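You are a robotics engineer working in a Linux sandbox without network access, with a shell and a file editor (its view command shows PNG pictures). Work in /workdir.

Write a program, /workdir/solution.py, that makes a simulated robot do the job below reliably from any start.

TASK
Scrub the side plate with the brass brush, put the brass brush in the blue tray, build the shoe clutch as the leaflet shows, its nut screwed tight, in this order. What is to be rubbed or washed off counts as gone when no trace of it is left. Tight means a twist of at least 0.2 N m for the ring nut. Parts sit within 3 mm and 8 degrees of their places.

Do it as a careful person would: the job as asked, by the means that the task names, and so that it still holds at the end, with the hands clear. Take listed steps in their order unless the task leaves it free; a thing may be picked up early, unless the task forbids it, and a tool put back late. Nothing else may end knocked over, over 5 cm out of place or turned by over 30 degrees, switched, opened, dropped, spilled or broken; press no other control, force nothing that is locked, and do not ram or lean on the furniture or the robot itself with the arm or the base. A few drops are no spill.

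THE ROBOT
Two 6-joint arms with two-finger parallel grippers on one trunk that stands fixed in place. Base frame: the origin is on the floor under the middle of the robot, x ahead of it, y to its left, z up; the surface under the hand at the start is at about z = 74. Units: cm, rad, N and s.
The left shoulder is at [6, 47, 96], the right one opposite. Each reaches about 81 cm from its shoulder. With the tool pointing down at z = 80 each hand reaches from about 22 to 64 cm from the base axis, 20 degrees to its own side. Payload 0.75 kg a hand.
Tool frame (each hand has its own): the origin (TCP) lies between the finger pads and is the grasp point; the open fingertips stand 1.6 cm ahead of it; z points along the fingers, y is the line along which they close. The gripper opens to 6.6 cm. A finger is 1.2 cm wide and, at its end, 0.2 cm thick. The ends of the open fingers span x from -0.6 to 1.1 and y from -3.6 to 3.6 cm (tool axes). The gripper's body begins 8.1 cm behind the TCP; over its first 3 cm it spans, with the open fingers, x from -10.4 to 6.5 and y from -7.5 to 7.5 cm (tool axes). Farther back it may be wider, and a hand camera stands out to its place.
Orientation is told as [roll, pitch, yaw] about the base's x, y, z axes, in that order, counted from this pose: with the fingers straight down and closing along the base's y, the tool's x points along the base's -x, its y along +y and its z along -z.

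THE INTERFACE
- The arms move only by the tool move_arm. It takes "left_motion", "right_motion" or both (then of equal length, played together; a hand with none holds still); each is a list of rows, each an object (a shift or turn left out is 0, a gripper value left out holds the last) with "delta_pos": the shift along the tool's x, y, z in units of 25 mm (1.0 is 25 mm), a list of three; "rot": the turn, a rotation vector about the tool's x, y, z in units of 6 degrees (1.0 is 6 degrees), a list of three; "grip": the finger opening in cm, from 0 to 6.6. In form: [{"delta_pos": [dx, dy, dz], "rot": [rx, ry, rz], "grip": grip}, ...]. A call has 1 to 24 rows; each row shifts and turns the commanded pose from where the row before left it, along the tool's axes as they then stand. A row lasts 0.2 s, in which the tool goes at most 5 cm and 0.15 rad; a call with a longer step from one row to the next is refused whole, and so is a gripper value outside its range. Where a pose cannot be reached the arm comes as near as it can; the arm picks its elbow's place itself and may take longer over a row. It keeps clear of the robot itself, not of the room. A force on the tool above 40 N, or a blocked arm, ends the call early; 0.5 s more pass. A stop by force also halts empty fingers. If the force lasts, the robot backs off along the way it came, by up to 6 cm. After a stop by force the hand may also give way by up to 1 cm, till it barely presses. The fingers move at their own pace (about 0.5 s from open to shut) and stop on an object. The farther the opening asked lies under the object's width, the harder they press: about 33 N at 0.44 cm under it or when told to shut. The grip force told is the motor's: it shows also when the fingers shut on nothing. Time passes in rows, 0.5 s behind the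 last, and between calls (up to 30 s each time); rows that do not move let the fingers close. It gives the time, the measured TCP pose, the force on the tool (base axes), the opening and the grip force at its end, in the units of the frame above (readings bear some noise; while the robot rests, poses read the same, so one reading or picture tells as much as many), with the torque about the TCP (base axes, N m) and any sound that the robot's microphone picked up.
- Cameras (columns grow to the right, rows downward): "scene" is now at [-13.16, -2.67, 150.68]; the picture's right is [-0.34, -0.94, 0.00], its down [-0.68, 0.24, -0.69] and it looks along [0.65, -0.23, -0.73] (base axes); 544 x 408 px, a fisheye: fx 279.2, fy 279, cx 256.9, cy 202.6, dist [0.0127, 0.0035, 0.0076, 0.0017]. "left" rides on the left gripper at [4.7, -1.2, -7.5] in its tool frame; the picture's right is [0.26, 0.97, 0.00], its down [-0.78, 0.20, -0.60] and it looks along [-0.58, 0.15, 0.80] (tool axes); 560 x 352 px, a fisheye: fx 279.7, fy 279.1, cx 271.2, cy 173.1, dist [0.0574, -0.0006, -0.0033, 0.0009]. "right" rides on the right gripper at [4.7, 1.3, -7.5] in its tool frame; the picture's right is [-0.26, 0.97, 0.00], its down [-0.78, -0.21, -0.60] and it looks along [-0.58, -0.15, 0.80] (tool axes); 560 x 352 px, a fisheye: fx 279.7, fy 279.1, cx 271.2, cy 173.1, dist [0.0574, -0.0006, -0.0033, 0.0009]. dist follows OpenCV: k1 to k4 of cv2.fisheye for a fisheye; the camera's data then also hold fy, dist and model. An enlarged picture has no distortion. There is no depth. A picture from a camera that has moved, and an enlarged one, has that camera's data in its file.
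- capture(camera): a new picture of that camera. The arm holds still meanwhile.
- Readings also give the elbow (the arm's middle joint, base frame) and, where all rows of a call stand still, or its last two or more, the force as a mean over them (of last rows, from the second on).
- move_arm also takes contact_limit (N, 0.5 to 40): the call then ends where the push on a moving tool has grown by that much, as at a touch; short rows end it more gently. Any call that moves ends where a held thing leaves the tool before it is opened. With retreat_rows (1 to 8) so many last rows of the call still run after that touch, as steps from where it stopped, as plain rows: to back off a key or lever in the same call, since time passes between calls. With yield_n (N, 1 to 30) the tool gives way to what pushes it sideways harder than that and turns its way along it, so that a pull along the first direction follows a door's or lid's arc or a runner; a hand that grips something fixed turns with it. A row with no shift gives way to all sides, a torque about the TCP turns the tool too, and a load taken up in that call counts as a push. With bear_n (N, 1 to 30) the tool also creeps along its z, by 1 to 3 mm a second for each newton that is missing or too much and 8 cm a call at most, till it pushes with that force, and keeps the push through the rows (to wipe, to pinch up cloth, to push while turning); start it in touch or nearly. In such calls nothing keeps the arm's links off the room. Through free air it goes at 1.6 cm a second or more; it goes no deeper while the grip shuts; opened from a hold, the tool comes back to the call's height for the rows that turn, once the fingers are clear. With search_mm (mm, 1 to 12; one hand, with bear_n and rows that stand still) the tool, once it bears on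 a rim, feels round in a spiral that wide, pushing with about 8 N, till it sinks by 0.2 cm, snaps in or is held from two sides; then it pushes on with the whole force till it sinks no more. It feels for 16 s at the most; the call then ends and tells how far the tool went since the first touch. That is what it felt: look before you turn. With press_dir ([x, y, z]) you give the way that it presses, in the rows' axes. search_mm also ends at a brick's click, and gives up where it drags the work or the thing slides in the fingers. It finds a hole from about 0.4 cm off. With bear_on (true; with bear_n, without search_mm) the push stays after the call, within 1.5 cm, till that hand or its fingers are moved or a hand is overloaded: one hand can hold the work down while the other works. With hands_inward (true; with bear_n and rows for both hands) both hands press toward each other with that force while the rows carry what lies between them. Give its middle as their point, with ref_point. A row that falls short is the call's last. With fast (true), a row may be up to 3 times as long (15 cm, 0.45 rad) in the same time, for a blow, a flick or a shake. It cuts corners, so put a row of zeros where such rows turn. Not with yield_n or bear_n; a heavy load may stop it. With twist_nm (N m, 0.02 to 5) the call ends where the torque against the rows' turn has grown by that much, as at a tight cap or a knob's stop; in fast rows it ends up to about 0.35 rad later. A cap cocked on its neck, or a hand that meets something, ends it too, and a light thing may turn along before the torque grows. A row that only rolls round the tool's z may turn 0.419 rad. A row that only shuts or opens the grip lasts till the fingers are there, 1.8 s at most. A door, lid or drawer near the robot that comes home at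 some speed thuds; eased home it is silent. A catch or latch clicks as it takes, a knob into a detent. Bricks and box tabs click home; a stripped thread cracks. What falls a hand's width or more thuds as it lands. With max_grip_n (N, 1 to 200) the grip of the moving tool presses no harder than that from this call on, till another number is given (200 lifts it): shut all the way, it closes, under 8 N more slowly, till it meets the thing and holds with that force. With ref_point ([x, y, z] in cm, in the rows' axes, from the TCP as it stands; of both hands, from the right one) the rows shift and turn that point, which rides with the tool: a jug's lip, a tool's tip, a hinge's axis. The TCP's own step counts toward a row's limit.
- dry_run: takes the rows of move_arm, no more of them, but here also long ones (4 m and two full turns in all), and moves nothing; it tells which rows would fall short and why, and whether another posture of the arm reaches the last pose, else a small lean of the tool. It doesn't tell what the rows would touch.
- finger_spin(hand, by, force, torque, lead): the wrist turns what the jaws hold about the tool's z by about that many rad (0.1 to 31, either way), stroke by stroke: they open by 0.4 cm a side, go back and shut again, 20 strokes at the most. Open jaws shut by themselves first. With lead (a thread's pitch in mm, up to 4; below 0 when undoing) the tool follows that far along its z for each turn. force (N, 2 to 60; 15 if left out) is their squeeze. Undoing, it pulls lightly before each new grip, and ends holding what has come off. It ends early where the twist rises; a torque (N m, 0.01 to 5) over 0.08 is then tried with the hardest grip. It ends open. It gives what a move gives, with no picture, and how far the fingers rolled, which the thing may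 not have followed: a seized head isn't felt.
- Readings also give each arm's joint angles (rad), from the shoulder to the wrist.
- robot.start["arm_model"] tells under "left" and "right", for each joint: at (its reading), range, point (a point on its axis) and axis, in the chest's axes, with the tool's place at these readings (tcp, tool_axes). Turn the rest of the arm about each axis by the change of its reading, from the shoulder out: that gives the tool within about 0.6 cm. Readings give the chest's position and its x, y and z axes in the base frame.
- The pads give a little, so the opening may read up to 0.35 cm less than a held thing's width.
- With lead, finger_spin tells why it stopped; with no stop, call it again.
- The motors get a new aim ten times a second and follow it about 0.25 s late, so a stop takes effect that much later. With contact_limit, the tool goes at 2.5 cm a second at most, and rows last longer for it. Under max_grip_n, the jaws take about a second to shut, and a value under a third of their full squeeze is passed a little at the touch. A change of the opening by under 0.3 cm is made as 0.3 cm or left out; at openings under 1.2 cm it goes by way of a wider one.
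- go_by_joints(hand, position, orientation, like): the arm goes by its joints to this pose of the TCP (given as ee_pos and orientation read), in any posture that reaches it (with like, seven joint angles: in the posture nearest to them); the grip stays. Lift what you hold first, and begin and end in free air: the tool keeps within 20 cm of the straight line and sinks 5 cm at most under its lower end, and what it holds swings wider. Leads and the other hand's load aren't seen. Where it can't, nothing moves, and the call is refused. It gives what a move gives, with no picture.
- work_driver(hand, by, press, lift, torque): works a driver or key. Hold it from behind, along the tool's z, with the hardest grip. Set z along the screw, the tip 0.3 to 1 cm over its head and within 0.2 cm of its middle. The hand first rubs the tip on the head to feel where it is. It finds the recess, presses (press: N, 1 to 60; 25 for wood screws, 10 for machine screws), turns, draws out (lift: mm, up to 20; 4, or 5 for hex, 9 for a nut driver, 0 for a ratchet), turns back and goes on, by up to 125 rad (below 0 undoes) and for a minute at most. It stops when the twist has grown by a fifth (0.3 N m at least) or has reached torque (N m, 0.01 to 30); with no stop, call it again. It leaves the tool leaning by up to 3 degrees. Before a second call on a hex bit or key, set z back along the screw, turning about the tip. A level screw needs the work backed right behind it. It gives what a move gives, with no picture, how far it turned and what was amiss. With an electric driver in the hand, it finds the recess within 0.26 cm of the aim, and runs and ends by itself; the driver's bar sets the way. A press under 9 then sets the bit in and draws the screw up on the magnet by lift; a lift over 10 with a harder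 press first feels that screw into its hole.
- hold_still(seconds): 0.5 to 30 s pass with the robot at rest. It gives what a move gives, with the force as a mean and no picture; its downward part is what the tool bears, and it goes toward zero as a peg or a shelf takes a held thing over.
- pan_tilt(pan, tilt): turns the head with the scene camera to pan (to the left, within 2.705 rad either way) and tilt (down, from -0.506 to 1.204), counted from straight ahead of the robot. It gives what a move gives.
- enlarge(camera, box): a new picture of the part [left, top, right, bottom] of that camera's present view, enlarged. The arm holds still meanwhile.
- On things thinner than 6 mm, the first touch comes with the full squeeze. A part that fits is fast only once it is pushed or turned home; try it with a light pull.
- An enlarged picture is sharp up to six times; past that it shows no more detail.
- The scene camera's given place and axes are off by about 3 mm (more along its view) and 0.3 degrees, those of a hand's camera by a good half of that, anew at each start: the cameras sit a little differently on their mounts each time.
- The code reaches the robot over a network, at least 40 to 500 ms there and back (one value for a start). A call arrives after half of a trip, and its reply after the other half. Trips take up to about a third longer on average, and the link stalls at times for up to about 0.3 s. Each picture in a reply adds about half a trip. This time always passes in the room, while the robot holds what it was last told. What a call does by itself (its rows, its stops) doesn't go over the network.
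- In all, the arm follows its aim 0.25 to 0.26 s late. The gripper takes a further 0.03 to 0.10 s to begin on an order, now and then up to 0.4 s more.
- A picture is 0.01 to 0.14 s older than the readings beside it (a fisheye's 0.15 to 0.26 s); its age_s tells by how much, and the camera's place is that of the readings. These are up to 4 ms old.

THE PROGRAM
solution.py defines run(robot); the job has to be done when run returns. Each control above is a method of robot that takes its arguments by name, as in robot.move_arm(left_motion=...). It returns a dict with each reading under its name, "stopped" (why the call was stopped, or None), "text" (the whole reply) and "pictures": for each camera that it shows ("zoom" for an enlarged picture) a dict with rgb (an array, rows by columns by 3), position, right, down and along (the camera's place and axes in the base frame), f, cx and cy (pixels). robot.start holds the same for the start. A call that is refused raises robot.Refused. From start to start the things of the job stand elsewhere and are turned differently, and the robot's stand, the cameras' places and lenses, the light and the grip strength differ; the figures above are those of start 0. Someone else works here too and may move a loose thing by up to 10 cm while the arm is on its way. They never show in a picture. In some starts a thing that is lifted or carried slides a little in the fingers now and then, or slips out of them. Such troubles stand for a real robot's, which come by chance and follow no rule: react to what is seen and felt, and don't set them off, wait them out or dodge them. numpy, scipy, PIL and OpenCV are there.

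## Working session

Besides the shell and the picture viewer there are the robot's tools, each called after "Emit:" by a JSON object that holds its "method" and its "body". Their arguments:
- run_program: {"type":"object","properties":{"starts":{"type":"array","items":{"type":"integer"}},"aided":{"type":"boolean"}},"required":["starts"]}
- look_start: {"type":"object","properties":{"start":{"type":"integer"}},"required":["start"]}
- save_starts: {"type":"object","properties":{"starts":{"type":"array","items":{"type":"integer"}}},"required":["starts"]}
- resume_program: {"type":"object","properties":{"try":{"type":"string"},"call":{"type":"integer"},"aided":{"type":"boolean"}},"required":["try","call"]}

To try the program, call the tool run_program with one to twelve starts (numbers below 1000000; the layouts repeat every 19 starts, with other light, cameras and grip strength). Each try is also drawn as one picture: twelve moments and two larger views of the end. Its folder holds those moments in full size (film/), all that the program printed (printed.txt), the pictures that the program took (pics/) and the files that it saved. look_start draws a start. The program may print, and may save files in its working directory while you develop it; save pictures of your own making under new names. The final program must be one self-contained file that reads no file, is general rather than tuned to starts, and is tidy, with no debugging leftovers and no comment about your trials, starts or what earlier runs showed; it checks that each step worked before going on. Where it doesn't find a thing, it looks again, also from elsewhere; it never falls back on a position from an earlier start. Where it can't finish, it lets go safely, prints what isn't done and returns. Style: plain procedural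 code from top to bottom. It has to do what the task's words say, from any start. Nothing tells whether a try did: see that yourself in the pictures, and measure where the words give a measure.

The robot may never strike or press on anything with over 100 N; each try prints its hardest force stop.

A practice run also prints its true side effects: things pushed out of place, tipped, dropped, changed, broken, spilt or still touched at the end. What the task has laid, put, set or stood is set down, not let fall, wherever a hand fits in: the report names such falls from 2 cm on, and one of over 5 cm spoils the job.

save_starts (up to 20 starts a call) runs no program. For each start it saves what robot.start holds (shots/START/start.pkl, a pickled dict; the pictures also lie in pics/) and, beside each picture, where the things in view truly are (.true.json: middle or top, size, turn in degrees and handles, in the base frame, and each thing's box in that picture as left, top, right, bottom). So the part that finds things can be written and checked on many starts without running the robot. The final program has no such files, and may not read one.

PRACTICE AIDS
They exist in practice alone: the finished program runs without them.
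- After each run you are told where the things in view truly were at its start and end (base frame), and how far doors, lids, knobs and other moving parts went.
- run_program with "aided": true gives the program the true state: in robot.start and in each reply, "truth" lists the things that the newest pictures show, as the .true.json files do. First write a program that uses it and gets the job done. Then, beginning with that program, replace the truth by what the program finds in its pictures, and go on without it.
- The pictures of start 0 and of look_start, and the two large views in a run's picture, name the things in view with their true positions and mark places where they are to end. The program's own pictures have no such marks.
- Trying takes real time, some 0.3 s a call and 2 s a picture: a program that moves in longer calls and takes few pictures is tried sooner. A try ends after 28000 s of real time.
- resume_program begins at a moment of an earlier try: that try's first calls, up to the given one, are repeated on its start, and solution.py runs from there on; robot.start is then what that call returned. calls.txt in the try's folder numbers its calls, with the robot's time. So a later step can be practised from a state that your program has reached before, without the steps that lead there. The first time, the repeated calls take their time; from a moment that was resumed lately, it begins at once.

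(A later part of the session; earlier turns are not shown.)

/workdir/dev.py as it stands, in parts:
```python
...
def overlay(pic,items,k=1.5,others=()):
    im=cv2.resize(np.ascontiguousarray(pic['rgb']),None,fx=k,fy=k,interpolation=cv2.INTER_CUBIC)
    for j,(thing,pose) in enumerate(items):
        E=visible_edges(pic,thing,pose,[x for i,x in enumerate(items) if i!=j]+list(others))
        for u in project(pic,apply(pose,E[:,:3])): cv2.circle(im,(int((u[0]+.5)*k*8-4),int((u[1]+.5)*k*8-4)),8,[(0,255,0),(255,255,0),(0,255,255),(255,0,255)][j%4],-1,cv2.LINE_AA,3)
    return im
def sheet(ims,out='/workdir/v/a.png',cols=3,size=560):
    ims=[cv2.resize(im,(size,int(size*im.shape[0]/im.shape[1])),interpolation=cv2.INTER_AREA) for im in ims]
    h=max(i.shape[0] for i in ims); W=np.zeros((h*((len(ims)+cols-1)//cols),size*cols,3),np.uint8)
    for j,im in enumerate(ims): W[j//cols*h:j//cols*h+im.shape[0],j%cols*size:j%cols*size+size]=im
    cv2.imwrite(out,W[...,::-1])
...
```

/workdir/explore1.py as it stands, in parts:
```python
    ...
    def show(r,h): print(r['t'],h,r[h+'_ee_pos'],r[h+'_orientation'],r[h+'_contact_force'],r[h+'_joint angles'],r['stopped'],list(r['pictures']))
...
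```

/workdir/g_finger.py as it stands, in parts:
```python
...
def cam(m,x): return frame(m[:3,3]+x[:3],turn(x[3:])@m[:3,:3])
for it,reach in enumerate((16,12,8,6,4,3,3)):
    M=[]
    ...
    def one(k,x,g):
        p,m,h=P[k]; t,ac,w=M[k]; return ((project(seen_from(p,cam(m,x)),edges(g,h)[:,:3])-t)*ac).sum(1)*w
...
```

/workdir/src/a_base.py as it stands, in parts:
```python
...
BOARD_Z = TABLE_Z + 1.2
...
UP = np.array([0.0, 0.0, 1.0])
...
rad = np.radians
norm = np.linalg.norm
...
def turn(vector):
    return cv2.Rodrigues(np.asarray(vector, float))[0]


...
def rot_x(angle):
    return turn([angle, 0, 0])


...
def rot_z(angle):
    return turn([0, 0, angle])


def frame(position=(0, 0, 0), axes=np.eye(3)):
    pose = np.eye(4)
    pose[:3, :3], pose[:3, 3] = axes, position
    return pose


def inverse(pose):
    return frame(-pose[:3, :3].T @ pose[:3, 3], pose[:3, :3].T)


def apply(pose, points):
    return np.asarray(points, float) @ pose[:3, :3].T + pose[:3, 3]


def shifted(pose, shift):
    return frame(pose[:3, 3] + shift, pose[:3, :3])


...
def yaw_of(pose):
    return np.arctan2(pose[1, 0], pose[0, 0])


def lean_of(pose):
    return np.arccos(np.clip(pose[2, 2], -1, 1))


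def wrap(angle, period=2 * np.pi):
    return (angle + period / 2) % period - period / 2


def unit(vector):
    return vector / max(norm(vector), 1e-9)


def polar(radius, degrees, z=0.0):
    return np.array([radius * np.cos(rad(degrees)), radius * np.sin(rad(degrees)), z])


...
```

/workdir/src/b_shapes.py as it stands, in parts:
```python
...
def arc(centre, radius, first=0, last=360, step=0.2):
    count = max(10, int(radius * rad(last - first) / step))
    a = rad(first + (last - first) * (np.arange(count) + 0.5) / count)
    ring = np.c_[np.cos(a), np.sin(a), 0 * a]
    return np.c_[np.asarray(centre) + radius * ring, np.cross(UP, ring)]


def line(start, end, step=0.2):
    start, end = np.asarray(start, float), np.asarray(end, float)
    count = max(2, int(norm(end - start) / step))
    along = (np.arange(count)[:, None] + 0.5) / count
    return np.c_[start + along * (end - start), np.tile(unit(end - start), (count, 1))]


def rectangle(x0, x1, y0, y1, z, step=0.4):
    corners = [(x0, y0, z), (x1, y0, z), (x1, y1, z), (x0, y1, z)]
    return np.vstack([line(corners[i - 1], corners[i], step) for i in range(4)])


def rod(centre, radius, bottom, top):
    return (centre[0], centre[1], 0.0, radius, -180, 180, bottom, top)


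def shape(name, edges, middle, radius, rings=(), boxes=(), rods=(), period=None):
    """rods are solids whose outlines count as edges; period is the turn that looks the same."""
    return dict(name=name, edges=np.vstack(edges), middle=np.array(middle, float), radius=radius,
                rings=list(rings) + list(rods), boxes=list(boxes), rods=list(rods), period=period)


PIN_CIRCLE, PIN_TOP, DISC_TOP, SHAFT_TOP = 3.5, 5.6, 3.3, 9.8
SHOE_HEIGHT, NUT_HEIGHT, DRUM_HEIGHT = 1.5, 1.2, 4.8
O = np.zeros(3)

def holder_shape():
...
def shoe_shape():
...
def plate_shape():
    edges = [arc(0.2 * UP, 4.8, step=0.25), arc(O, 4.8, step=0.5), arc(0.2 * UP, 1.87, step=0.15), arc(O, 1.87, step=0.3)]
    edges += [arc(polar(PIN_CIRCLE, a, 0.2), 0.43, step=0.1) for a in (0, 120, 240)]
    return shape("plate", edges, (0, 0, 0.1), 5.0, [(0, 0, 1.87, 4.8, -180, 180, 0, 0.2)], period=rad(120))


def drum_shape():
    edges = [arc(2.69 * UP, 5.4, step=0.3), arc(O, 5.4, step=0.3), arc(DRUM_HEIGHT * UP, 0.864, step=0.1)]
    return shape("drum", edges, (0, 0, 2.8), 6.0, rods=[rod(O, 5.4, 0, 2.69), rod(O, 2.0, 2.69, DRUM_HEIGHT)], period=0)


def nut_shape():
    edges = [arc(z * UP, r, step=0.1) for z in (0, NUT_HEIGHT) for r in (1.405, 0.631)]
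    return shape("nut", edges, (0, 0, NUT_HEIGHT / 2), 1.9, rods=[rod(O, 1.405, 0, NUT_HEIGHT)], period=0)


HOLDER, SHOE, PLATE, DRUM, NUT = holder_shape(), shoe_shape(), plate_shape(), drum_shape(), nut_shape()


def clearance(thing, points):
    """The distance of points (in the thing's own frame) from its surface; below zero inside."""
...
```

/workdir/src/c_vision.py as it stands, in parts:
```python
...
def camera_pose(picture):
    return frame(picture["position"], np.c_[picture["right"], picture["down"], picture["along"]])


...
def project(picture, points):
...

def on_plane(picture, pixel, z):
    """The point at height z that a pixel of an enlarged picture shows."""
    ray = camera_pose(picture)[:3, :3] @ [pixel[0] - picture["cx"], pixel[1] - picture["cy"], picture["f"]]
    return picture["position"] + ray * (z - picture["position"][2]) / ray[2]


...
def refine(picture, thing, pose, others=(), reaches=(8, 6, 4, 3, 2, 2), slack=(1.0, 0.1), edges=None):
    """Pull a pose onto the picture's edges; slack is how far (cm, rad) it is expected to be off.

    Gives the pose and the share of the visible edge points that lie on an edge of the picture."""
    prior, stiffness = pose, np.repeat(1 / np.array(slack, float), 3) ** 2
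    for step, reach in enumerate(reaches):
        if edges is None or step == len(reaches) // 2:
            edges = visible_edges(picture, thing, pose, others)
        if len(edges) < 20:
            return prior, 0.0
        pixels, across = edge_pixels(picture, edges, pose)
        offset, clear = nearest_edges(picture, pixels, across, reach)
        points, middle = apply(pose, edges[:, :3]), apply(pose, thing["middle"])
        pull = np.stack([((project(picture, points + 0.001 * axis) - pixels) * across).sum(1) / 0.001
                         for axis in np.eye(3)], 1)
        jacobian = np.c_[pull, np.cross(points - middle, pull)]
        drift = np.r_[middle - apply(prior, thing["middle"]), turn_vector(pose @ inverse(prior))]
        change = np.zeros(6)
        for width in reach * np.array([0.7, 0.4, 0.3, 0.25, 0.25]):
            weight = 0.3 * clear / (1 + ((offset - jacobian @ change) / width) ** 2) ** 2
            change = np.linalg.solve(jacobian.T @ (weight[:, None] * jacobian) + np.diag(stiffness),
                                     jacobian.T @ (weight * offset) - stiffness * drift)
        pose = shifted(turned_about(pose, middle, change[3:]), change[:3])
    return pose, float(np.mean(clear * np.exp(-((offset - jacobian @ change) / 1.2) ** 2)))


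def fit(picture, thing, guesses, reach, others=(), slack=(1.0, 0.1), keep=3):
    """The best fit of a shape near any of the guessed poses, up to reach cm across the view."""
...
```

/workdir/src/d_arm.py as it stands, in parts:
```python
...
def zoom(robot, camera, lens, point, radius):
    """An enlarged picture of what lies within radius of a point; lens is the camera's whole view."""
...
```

View /workdir/v/a.png

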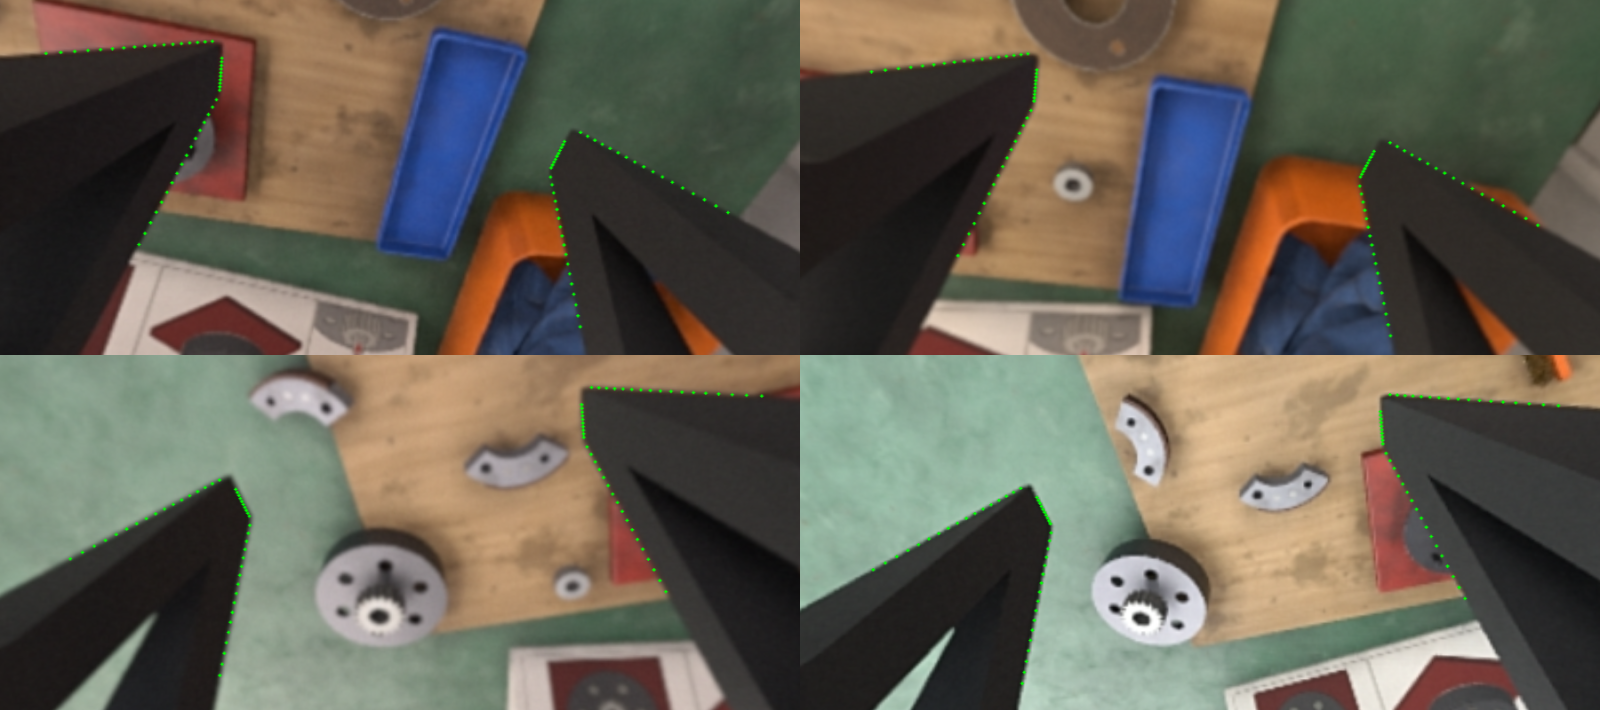

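```bash
cd /workdir; sed -i 's/X\[k\]=least_squares(lambda x:np.r_\[one(k,x,g),x\*pri\],X\[k\],loss=.cauchy.,f_scale=reach\/3,max_nfev=5).x/X[k,:3]=least_squares(lambda x:one(k,np.r_[x,0,0,0],g),X[k,:3],loss="cauchy",f_scale=reach\/3,max_nfev=6).x/; s/(16,12,8,6,4,3,3)/(18,14,10,8,6,4,3,3)/' g_finger.py; sed -i 's/^g=np.array.*; X=/g=np.array([-.2,.78,1.6,0,.1,-1.5,.34,1.5,1.55]); X=/' g_finger.py; cat >> g_finger.py <<'E'
print([round(float(np.median(np.abs(one(k,X[k],g)))),2) for k in range(38)])
E
python3 g_finger.py
```

```text
18 [-0.203, 0.758, 1.664, 0.018, 0.237, -1.46, 0.34, 1.502, 1.801] 0.5844795264537666
14 [-0.199, 0.758, 1.654, 0.016, 0.294, -1.473, 0.354, 1.507, 1.822] 0.45149954190405694
10 [-0.2, 0.758, 1.657, 0.018, 0.293, -1.485, 0.362, 1.506, 1.831] 0.41902220242118904
8 [-0.201, 0.758, 1.658, 0.019, 0.294, -1.491, 0.366, 1.505, 1.836] 0.42076428719173076
6 [-0.203, 0.756, 1.662, 0.021, 0.294, -1.494, 0.368, 1.508, 1.826] 0.40597355710900723
4 [-0.204, 0.756, 1.666, 0.023, 0.288, -1.5, 0.371, 1.509, 1.82] 0.38747980662311576
3 [-0.206, 0.756, 1.669, 0.024, 0.281, -1.501, 0.373, 1.511, 1.811] 0.36060542244062277
3 [-0.208, 0.758, 1.671, 0.025, 0.271, -1.505, 0.374, 1.507, 1.822] 0.36555077137748004
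left [ 0.01  0.01 -0.    0.    0.    0.  ] [0.1  0.1  0.14 0.   0.   0.  ] right [-0.01 -0.01 -0.    0.    0.    0.  ] [0.12 0.11 0.12 0.   0.   0.  ]
[array([0.1 , 0.11, 0.14]), array([0.13, 0.1 , 0.12])] [array([ 4.73, -1.25, -7.53]), array([ 4.65,  1.22, -7.53])]
[0.34, 0.34, 0.42, 0.39, 0.53, 0.33, 0.59, 0.43, 0.31, 0.29, 0.44, 0.27, 0.24, 0.6, 0.59, 0.28, 0.42, 0.45, 0.37, 0.6, 0.28, 0.34, 0.36, 0.2, 0.37, 0.25, 0.46, 0.3, 0.48, 0.37, 0.49, 0.32, 0.29, 0.34, 0.26, 0.51, 0.29, 0.27]
```

```bash
cd /workdir; python3 - <<'E'
s=open('src/b_shapes.py').read()
new='''def brush_shape():
    outline = [(-8.5, 0.31), (-7, 0.68), (-4, 0.8), (-0.5, 0.6), (1.5, 0.49), (4.2, 0.62), (8.5, 0.66)]
    edges, boxes = [], [((-7.35, -0.73, 2.0), (-0.6, 0.73, 3.13)), ((4.6, -0.5, 0), (8.1, 0.5, 1.33))]
    for (x0, w0), (x1, w1) in zip(outline, outline[1:]):
        boxes.append(((x0, -min(w0, w1), 1.33), (x1, min(w0, w1), 2.03)))
        for side, z in itertools.product((-1, 1), (1.33,) if -8 < x0 < -1 else (1.33, 2.03)):
            edges.append(line((x0, side * w0, z), (x1, side * w1, z), 0.3))
    for x, width, bottom, top in ((-8.5, 0.31, 1.33, 2.03), (8.5, 0.66, 1.33, 2.03), (-7.42, 0.72, 2.2, 2.95), (-0.56, 0.72, 2.2, 2.95)):
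        edges += [line((x, side * width, bottom), (x, side * width, top), 0.12) for side in (-1, 1)]
        edges += [line((x, -width, z), (x, width, z), 0.12) for z in ((bottom, top) if top < 2.5 else (3.13,))]
    edges += [line((-7.1, y, 3.13), (-0.9, y, 3.13), 0.3) for y in (-0.73, 0.73)]
    return shape("brush", edges, (0, 0, 1.9), 9.0, boxes=boxes)


def tray_shape():
    edges = [rectangle(-10.2, 10.2, -3.35, 3.35, z) for z in (0.1, 1.75)] + [rectangle(-9.95, 9.95, -3.1, 3.1, 0.45)]
    boxes = [((-10.2, -3.35, 0), (10.2, 3.35, 0.4))]
    boxes += [((x, -3.35, 0), (x + 0.25, 3.35, 1.75)) for x in (-10.2, 9.95)]
    boxes += [((-10.2, y, 0), (10.2, y + 0.25, 1.75)) for y in (-3.35, 3.1)]
    return shape("tray", edges, (0, 0, 0.9), 11.0, boxes=boxes, period=np.pi)


def board_shape():
    """The board with its brush rest and the plate's posts, on the table."""
    posts = [rod(PLATE_STAND + polar(PIN_CIRCLE, a), 0.7, 0, PLATE_STAND[2]) for a in (-90, 30, 150)]
    boxes = [((-16, -26, -1.2), (16, 26, 0)), ((-22.5, -70, -9), (60, 70, -1.2)), ((-12.2, 2.5, 0), (-8.8, 4.5, 1.33))]
    return shape("board", [rectangle(-16, 16, -26, 26, 0, 1.0)], O, 99.0, posts, boxes)


def surroundings_shape():
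    """Where the leaflet stands behind the board and the basket to its left."""
    return shape("surroundings", [line(O, UP)], O, 99.0, boxes=[((19.5, -70, -2), (60, 70, 27)), ((0, 27.5, -2), (60, 70, 13))])


def finger_shape(opening):
    """The outlines of the finger ends as the hand camera sees them, in the tool's frame."""
    edges = []
    for side in (-1, 1):
        ends = [(-0.205, 0.02, 1.66), (0.757, 0.02, 1.66), (-1.5, 0.37, -2), (0.757, 0.29, 1.66), (1.51, 1.82, -2)]
        a, b, c, d, e = (np.array(ends) + [0, opening / 2, 0]) * [1, side, 1]
        edges += [line(a, b, 0.06)[1:-1], line(a, c, 0.15)[1:], line(d, e, 0.15)[1:]]
    return shape("fingers", edges, UP, 5.0)


PLATE_STAND = np.array([-9.8, 14.6, 1.4])
HOLDER, SHOE, PLATE, DRUM, NUT = holder_shape(), shoe_shape(), plate_shape(), drum_shape(), nut_shape()
BRUSH, TRAY, BOARD, SURROUNDINGS = brush_shape(), tray_shape(), board_shape(), surroundings_shape()
'''
s=s.replace('HOLDER, SHOE, PLATE, DRUM, NUT = holder_shape(), shoe_shape(), plate_shape(), drum_shape(), nut_shape()\n',new)
open('src/b_shapes.py','w').write(s)
E
cat > t.py <<'E'
from dev import *
import json
ims=[]
for i in range(12):
    L=pickle.load(open(f'runs/006_start{i}/log.pkl','rb')); p=L[1]['pic']
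    T=json.load(open(f'shots/{i}/pics/000_scene.true.json'))['things']
    lg=np.log(cv2.GaussianBlur(p['rgb'].astype(np.float32),(0,0),0.7)+6); uv=np.dstack([lg[...,0]-lg[...,1],lg[...,2]-lg[...,1]])
    B=[t for t in T if 'board' in t['name']][0]['centre']
    def at(P): x,y=np.round(project(p,P)).astype(int); return uv[y,x].round(2).tolist()
    g=lambda n:np.array([t for t in T if n in t['name'] and 'goal' not in t['name']][0]['centre'])
    print(i,'board',at([B[0]-3,B[1]+12,75.2]),'table',at([B[0],B[1]-40,74]),at([B[0]-19,B[1]+20,74]),'red',at(g('holder')+[-6,5,-3.6]),'tray',at(g('blue tray')),'brush',at(g('brass')+[0,0,.3]),'plate',at(g('side plate')+[-3,0,0]),'drum',at(g('drum')+[-4.7,0,.3]))
    if i in (1,6,8,11): ims+=[np.clip(128+200*np.dstack([uv[...,0],0*uv[...,0],uv[...,1]]),0,255).astype(np.uint8)[150:400]]
sheet(ims,cols=2,size=800)
E
python3 t.py
```

```text
0 board [0.20999999344348907, -0.30000001192092896] table [-0.12999999523162842, -0.11999999731779099] [-0.2800000011920929, -0.1899999976158142] red [0.7599999904632568, -0.12999999523162842] tray [-0.550000011920929, 0.6800000071525574] brush [0.699999988079071, -0.47999998927116394] plate [0.1599999964237213, -0.10000000149011612] drum [0.019999999552965164, 0.009999999776482582]
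1 board [0.18000000715255737, -0.28999999165534973] table [-0.1599999964237213, -0.10999999940395355] [-0.28999999165534973, -0.18000000715255737] red [0.7400000095367432, -0.09000000357627869] tray [-0.5699999928474426, 0.6499999761581421] brush [0.7900000214576721, -0.8299999833106995] plate [0.15000000596046448, -0.11999999731779099] drum [0.0, 0.029999999329447746]
2 board [0.18000000715255737, -0.25] table [-0.17000000178813934, -0.07000000029802322] [-0.30000001192092896, -0.15000000596046448] red [0.7900000214576721, -0.05999999865889549] tray [-0.5799999833106995, 0.699999988079071] brush [0.6499999761581421, -0.4099999964237213] plate [0.14000000059604645, -0.07000000029802322] drum [0.009999999776482582, 0.07000000029802322]
3 board [0.20000000298023224, -0.30000001192092896] table [-0.14000000059604645, -0.11999999731779099] [-0.2800000011920929, -0.1899999976158142] red [0.8199999928474426, -0.11999999731779099] tray [-0.5799999833106995, 0.6700000166893005] brush [0.6899999976158142, -0.5600000023841858] plate [0.1599999964237213, -0.11999999731779099] drum [0.009999999776482582, 0.0]
4 board [0.1899999976158142, -0.2800000011920929] table [-0.14000000059604645, -0.07999999821186066] [-0.28999999165534973, -0.17000000178813934] red [0.7699999809265137, -0.07999999821186066] tray [-0.5600000023841858, 0.6800000071525574] brush [0.5600000023841858, -0.33000001311302185] plate [0.1599999964237213, -0.10000000149011612] drum [0.029999999329447746, 0.05000000074505806]
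5 board [0.18000000715255737, -0.27000001072883606] table [-0.17000000178813934, -0.09000000357627869] [-0.30000001192092896, -0.17000000178813934] red [0.7099999785423279, -0.07999999821186066] tray [-0.6299999952316284, 0.6800000071525574] brush [0.6899999976158142, -0.5099999904632568] plate [0.15000000596046448, -0.09000000357627869] drum [0.009999999776482582, 0.05000000074505806]
6 board [0.17000000178813934, -0.3100000023841858] table [-0.1599999964237213, -0.15000000596046448] [-0.28999999165534973, -0.23999999463558197] red [0.7400000095367432, -0.15000000596046448] tray [-0.5600000023841858, 0.6399999856948853] brush [0.6299999952316284, -0.5400000214576721] plate [0.15000000596046448, -0.11999999731779099] drum [0.009999999776482582, -0.009999999776482582]
7 board [0.1599999964237213, -0.2800000011920929] table [-0.1599999964237213, -0.10999999940395355] [-0.28999999165534973, -0.18000000715255737] red [0.7200000286102295, -0.07999999821186066] tray [-0.5699999928474426, 0.6600000262260437] brush [0.6499999761581421, -0.5] plate [0.11999999731779099, -0.10999999940395355] drum [-0.009999999776482582, 0.009999999776482582]
8 board [0.1599999964237213, -0.23999999463558197] table [-0.20999999344348907, -0.07999999821186066] [-0.33000001311302185, -0.15000000596046448] red [0.7400000095367432, -0.05999999865889549] tray [-0.6200000047683716, 0.6899999976158142] brush [0.6700000166893005, -0.5] plate [0.12999999523162842, -0.07999999821186066] drum [-0.019999999552965164, 0.07000000029802322]
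9 board [0.1899999976158142, -0.28999999165534973] table [-0.14000000059604645, -0.11999999731779099] [-0.25999999046325684, -0.20000000298023224] red [0.6700000166893005, -0.10000000149011612] tray [-0.5600000023841858, 0.6499999761581421] brush [0.029999999329447746, -0.029999999329447746] plate [0.17000000178813934, -0.12999999523162842] drum [0.11999999731779099, -0.05999999865889549]
10 board [0.17000000178813934, -0.23999999463558197] table [-0.1899999976158142, -0.07000000029802322] [-0.3100000023841858, -0.15000000596046448] red [0.6700000166893005, -0.05999999865889549] tray [-0.6000000238418579, 0.7099999785423279] brush [0.7400000095367432, -0.6100000143051147] plate [0.12999999523162842, -0.07000000029802322] drum [0.009999999776482582, 0.05999999865889549]
11 board [0.20000000298023224, -0.30000001192092896] table [-0.12999999523162842, -0.11999999731779099] [-0.27000001072883606, -0.2199999988079071] red [0.75, -0.10999999940395355] tray [-0.5400000214576721, 0.6299999952316284] brush [0.5899999737739563, -0.5299999713897705] plate [0.17000000178813934, -0.12999999523162842] drum [0.019999999552965164, 0.019999999552965164]
```

View /workdir/v/a.png

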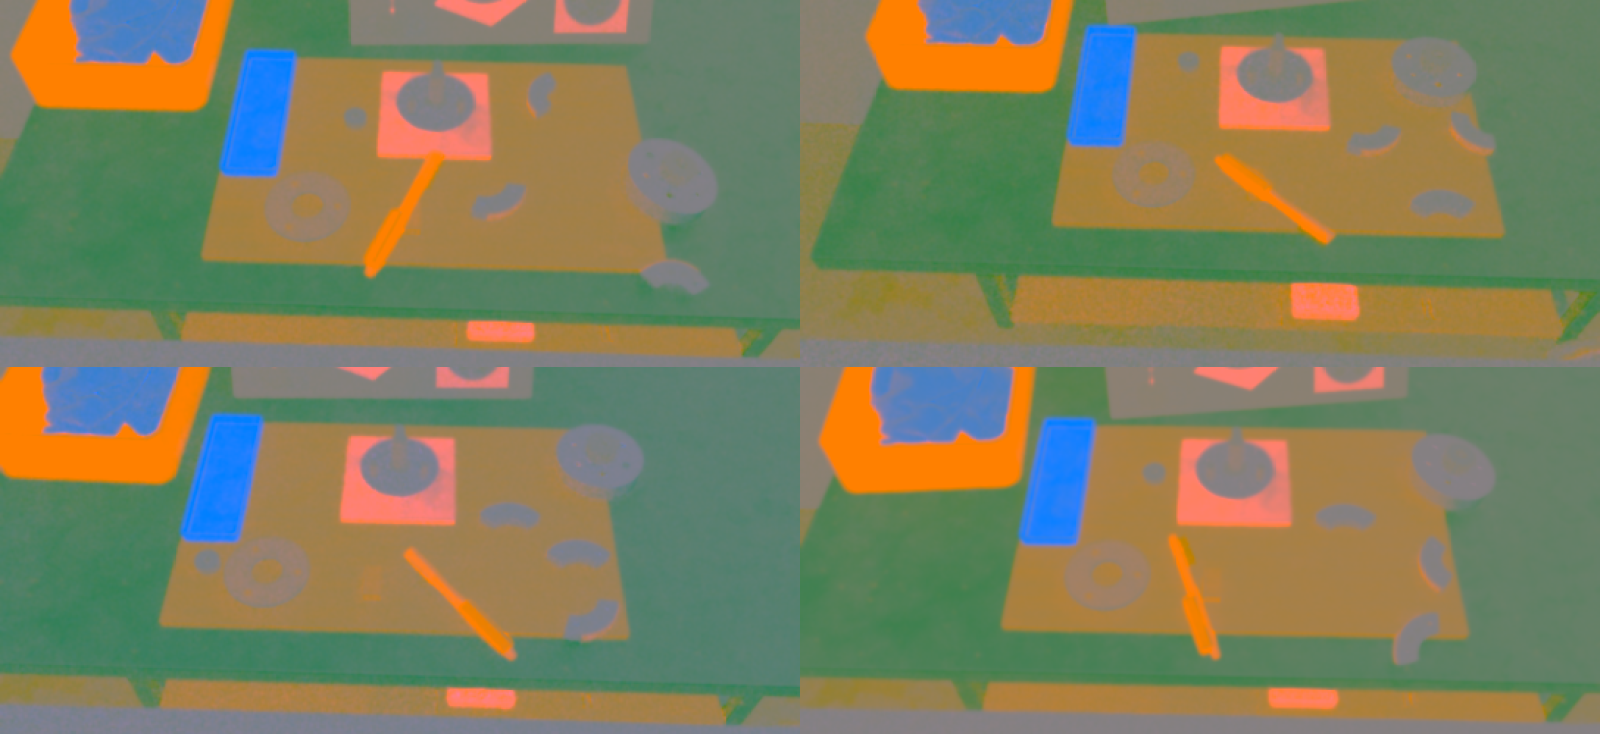

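```bash
cd /workdir; python3 - <<'E'
s=open('src/b_shapes.py').read()
s=s.replace('''def shape(name, edges, middle, radius, rings=(), boxes=(), rods=(), period=None):
    """rods are solids whose outlines count as edges; period is the turn that looks the same."""
    return dict(name=name, edges=np.vstack(edges), middle=np.array(middle, float), radius=radius,
                rings=list(rings) + list(rods), boxes=list(boxes), rods=list(rods), period=period)
''','''def shape(name, edges, middle, radius, rings=(), boxes=(), rods=(), period=None):
    """rods are solids whose outlines count as edges; period is the turn that looks the same."""
    rings, skin = list(rings) + list(rods), [np.zeros((0, 6))]
    for x, y, inner, outer, first, last, bottom, top in rings:
        skin += [arc((x, y, z), r, first, last, 0.8) for r in (inner, outer) if r for z in (bottom, top)]
    skin = [np.vstack(skin)[:, :3]] + [list(itertools.product(*zip(*box))) for box in boxes]
    return dict(name=name, edges=np.vstack(edges), middle=np.array(middle, float), radius=radius, rings=rings,
                boxes=list(boxes), rods=list(rods), period=period, skin=np.vstack(skin))
''')
open('src/b_shapes.py','w').write(s)
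s=open('src/c_vision.py').read()
s=s.replace("np.repeat(1 / np.array(slack, float), 3) ** 2","np.repeat(1 / np.array(slack, float), 6 // len(slack)) ** 2")
s=s.replace('''    ray = camera_pose(picture)[:3, :3] @ [pixel[0] - picture["cx"], pixel[1] - picture["cy"], picture["f"]]
    return picture["position"] + ray * (z - picture["position"][2]) / ray[2]
''','''    across = (np.asarray(pixels) - [picture["cx"], picture["cy"]]) / picture["f"]
    rays = across @ np.array([picture["right"], picture["down"]]) + picture["along"]
    return picture["position"] + rays * (z - picture["position"][2]) / rays[..., 2:]
''').replace('def on_plane(picture, pixel, z):\n    """The point at height z that a pixel of an enlarged picture shows."""','def on_plane(picture, pixels, z):\n    """The points at height z that pixels of an enlarged picture show."""')
open('src/c_vision.py','w').write(s)
E
cat > src/e_survey.py <<'E'
# ---------------------------------------------------------------- the head camera's survey of the bench

world = {}  # name -> (shape, pose) of all that stands or lies on the bench
head = {}
LEVEL = (2.0, 2.0, 0.001, 0.0001, 0.0001, 0.2)
UPRIGHT, OVERTURNED = np.eye(3), rot_x(np.pi)
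WAYS_TO_LIE = {
    "shoe": [UPRIGHT, OVERTURNED, rot_x(np.pi / 2) @ rot_z(rad(52)), rot_x(-np.pi / 2) @ rot_z(rad(52))],
    "nut": [UPRIGHT, rot_x(np.pi / 2)],
    "drum": [UPRIGHT, OVERTURNED],
    "plate": [UPRIGHT],
    "brush": [UPRIGHT, rot_x(np.pi / 2), rot_x(-np.pi / 2), OVERTURNED],
}


def pose_of(name):
    return world[name][1]


def middle_of(name):
    return apply(pose_of(name), world[name][0]["middle"])


def things_near(point, radius, but=()):
    return [(thing, pose) for name, (thing, pose) in world.items()
            if name not in but and norm(apply(pose, thing["middle"]) - point) < radius + thing["radius"]]


def gap_to(things, points):
    gaps = [clearance(thing, apply(inverse(pose), points)) for thing, pose in things]
    return np.min(gaps, 0) if gaps else np.full(points.shape[:-1], np.inf)


def posed_at(thing, point, axes):
    return frame(point - axes @ thing["middle"], axes)


def brought_to_rest(thing, pose, direction, supports):
    """Slide a pose along a direction, from well before it, till it touches one of the supports."""
    slides = np.arange(-5, 5, 0.05)
    gaps = gap_to(supports, apply(pose, thing["skin"]) + slides[:, None, None] * direction).min(1)
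    return shifted(pose, slides[np.argmax(gaps < 0.02)] * direction) if gaps[0] > 0.02 > gaps.min() else pose


def tints(picture):
    """How much redder and how much bluer than green each pixel is."""
    logs = np.log(cv2.GaussianBlur(picture["rgb"].astype(np.float32), (0, 0), 0.7) + 6)
    return logs[..., 0] - logs[..., 1], logs[..., 2] - logs[..., 1]


def patches(picture, mask, z, least):
    """The patches of a mask that cover at least so many cm2 at height z, largest first: (area, points)."""
    count, labels = cv2.connectedComponents(cv2.morphologyEx(mask.astype(np.uint8), cv2.MORPH_OPEN, np.ones((3, 3))))
    found = []
    for label in range(1, count):
        pixels = np.argwhere(labels == label)[:, ::-1]
        corners = on_plane(picture, pixels.mean(0) + [[0, 0], [1, 0], [0, 1]], z)
        area = len(pixels) * norm(np.cross(corners[1] - corners[0], corners[2] - corners[0]))
        if area >= least:
            found.append((area, on_plane(picture, pixels, z)))
    return sorted(found, key=lambda patch: -patch[0])


def outline_of(points):
    """The middle of the least rectangle around points, and the direction of its long side."""
    (x, y), (length, width), degrees = cv2.minAreaRect(points[:, :2].astype(np.float32))
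    return np.array([x, y, points[0, 2]]), rad(degrees + 90 * (width > length))


def colour_masks(picture):
    red, blue = tints(picture)
    wood = (np.abs(red - 0.18) < 0.12) & (np.abs(blue + 0.28) < 0.11)
    if wood.sum() > 1000:
        red, blue = red - np.median(red[wood]) + 0.18, blue - np.median(blue[wood]) - 0.28
    return dict(wood=wood, red=(red > 0.5) & (blue > -0.25), blue=(red < -0.35) & (blue > 0.45),
                orange=(red > 0.45) & (blue < -0.25), grey=(red > -0.07) & (red < 0.12) & (np.abs(blue - 0.07) < 0.115),
                rusty=(red > -0.07) & (red < 0.25) & (np.abs(blue + 0.02) < 0.15))


def head_zoom(robot, point, radius):
    """An enlarged picture from the head camera; one of this survey serves again if it shows the place."""
    for picture in head["zooms"]:
        pixel, margin = project(picture, point), radius * picture["f"] / norm(point - picture["position"])
        if (pixel > margin).all() and (pixel < np.array(picture["rgb"].shape[1::-1]) - margin).all():
            return picture
    head["zooms"].append(zoom(robot, "scene", head["lens"], point, radius))
    return head["zooms"][-1]


def fit_standing(picture, thing, point, yaws, z, others=()):
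    guesses = [frame([point[0], point[1], z], rot_z(yaw)) for yaw in yaws]
    pose, quality = fit(picture, thing, guesses, 2.5, others)
    middle, eye = apply(pose, thing["middle"]), picture["position"]
    middle = eye + (middle - eye) * (z + thing["middle"][2] - eye[2]) / (middle[2] - eye[2])
    return refine(picture, thing, posed_at(thing, middle, rot_z(yaw_of(pose))), others, slack=LEVEL)


def fit_lying(picture, thing, point, yaws, good):
    """Try the ways in which a loose thing can lie, flat and tipped, till one fits well."""
    near = things_near(point, thing["radius"] + 6, but=["surroundings"])
    solid = [found for found in near if found[0] is not BOARD]
    tips = [turn(polar(rad(24), azimuth)) for azimuth in range(0, 360, 60)]
    best = (None, 0.0)
    for group in (WAYS_TO_LIE[thing["name"]][:1], WAYS_TO_LIE[thing["name"]][1:]):
        for tipping in ([UPRIGHT], tips):
            guesses = [posed_at(thing, point, tip @ rot_z(yaw) @ way) for way in group for tip in tipping
                       for yaw in (yaws if thing["period"] != 0 or abs(way[2, 2]) < 0.5 else [0])]
            if guesses and best[1] < good:
                best = max(best, fit(picture, thing, guesses, 2.0, solid, (1.0, 0.3), 5), key=lambda found: found[1])
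    if best[0] is None:
        return best
    pose = brought_to_rest(thing, best[0], unit(point - picture["position"]), near)
    pose, quality = refine(picture, thing, pose, solid, (4, 3, 2, 2), (0.15, 0.3))
    return pose, quality


def paint_out(mask, picture, thing, pose):
    hull = cv2.convexHull(np.round(project(picture, apply(pose, thing["skin"]))).astype(np.int32))
    painted = cv2.fillConvexPoly(np.zeros(mask.shape, np.uint8), hull, 1)
    return mask & (cv2.dilate(painted, np.ones((5, 5))) == 0)
E
cat > t.py <<'E'
from dev import *
import json
ims=[]; ids=[int(a) for a in sys.argv[1:]]
for i in ids:
    L=pickle.load(open(f'runs/006_start{i}/log.pkl','rb')); p=L[1]['pic']; world.clear()
    T=json.load(open(f'shots/{i}/pics/000_scene.true.json'))['things']
    M=colour_masks(p)
    c,_=outline_of(patches(p,M['wood'],BOARD_Z,500)[0][1])
    pose,q=fit_standing(p,BOARD,c,[0],BOARD_Z); world['board']=(BOARD,pose)
    B=np.array([t for t in T if 'board' in t['name']][0]['centre'])
    print(i,'board',pose[:2,3]-B[:2],round(np.degrees(yaw_of(pose)),1),round(q,2),end=' | ')
    H=np.array([t for t in T if 'holder' in t['name']][0]['centre']); world['holder']=(HOLDER,frame(H*[1,1,0]+[*(pose[:2,3]-B[:2]),BOARD_Z]))
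    for e in L[2:]:
        t=e['truth']; z=e['pic']; C=np.array(t['centre']); t0=time.time()
        nm=[k for k in ('shoe','nut','drum','brush','side plate','tray') if k in t['name']][0]
        if nm=='tray': pose,q=fit_standing(z,TRAY,C+[.5,.5,0],[0],BOARD_Z); th=TRAY
        elif nm=='side plate': pose,q=fit_standing(z,PLATE,C+[.5,.5,0],rad(np.arange(0,120,15)),76.6); th=PLATE
        else:
            th=dict(shoe=SHOE,nut=NUT,drum=DRUM,brush=BRUSH)[nm]
            yaws=rad(np.arange(0,360,15)) if nm!='brush' else rad(t['yaw']+np.array([-8,2,12,172,182,192]))
            pose,q=fit_lying(z,th,C+[.5,-.5,0],yaws,0.55)
        cen=apply(pose,dict(shoe=(2.4,1.8,.75),drum=(0,0,2.4),brush=(0,0,1.6)).get(nm,th['middle']))
        print(f"{nm} q{q:.2f} d{norm(cen-C):.1f} y{np.degrees(wrap(yaw_of(pose)-rad(t['yaw']),th['period'] or 2*np.pi)) if th['period']!=0 else 0:.0f} t{np.degrees(lean_of(pose)):.0f}/{t['tilt']} {time.time()-t0:.0f}s",end='; ')
        u=project(z,C); r=int(th['radius']*17+25); im=overlay(z,[(th,pose)],k=2); a,b=np.clip((2*u).astype(int),2*r,1088-2*r)
        ims.append(label(cv2.resize(im[b-2*r:b+2*r,a-2*r:a+2*r],(480,480)),f'{i} {q:.2f}'))
    print()
sheet(ims[:32],cols=8,size=240)
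E
python3 t.py 1 7 11 2
```

```text
1 board [ 0.05 -7.01] -0.2 0.67 | brush q0.61 d0.8 y2 t16/23 0s; side plate q0.66 d0.0 y-0 t0/0 0s; shoe q0.68 d4.6 y-0 t4/0 0s; shoe q0.89 d1.6 y1 t2/0 0s; shoe q0.84 d0.1 y-0 t26/26 0s; drum q0.61 d1.6 y0 t11/10 0s; nut q0.77 d0.1 y0 t2/0 0s; tray q0.74 d0.2 y90 t0/0 0s; 
7 board [0.33 0.13] -0.0 0.87 | brush q0.83 d0.4 y-1 t4/0 0s; side plate q0.65 d0.3 y2 t0/0 0s; shoe q0.89 d0.3 y1 t0/0 0s; shoe q0.85 d0.2 y-0 t0/0 0s; shoe q0.89 d0.4 y0 t17/16 0s; drum q0.93 d0.2 y0 t0/0 0s; nut q0.79 d0.4 y0 t2/0 0s; tray q0.75 d0.4 y90 t0/0 0s; 
11 board [0.02 0.22] 0.4 0.84 | brush q0.69 d0.2 y0 t87/90 1s; side plate q0.62 d0.2 y2 t0/0 0s; shoe q0.89 d0.2 y0 t1/0 0s; shoe q0.84 d0.2 y0 t1/0 0s; shoe q0.77 d0.2 y0 t25/19 0s; drum q0.87 d0.3 y0 t10/10 0s; nut q0.75 d0.2 y0 t2/0 0s; tray q0.73 d0.1 y-90 t0/0 0s; 
2 board [-0.05  0.7 ] 0.1 0.59 | brush q0.67 d0.7 y3 t101/101 1s; side plate q0.61 d0.6 y2 t0/0 0s; shoe q0.87 d0.4 y-1 t1/0 0s; shoe q0.88 d0.3 y-0 t1/0 0s; shoe q0.88 d0.2 y-1 t2/0 0s; drum q0.82 d0.4 y0 t1/0 0s; nut q0.81 d0.6 y0 t1/0 0s; tray q0.67 d0.7 y-90 t0/0 0s; 
```

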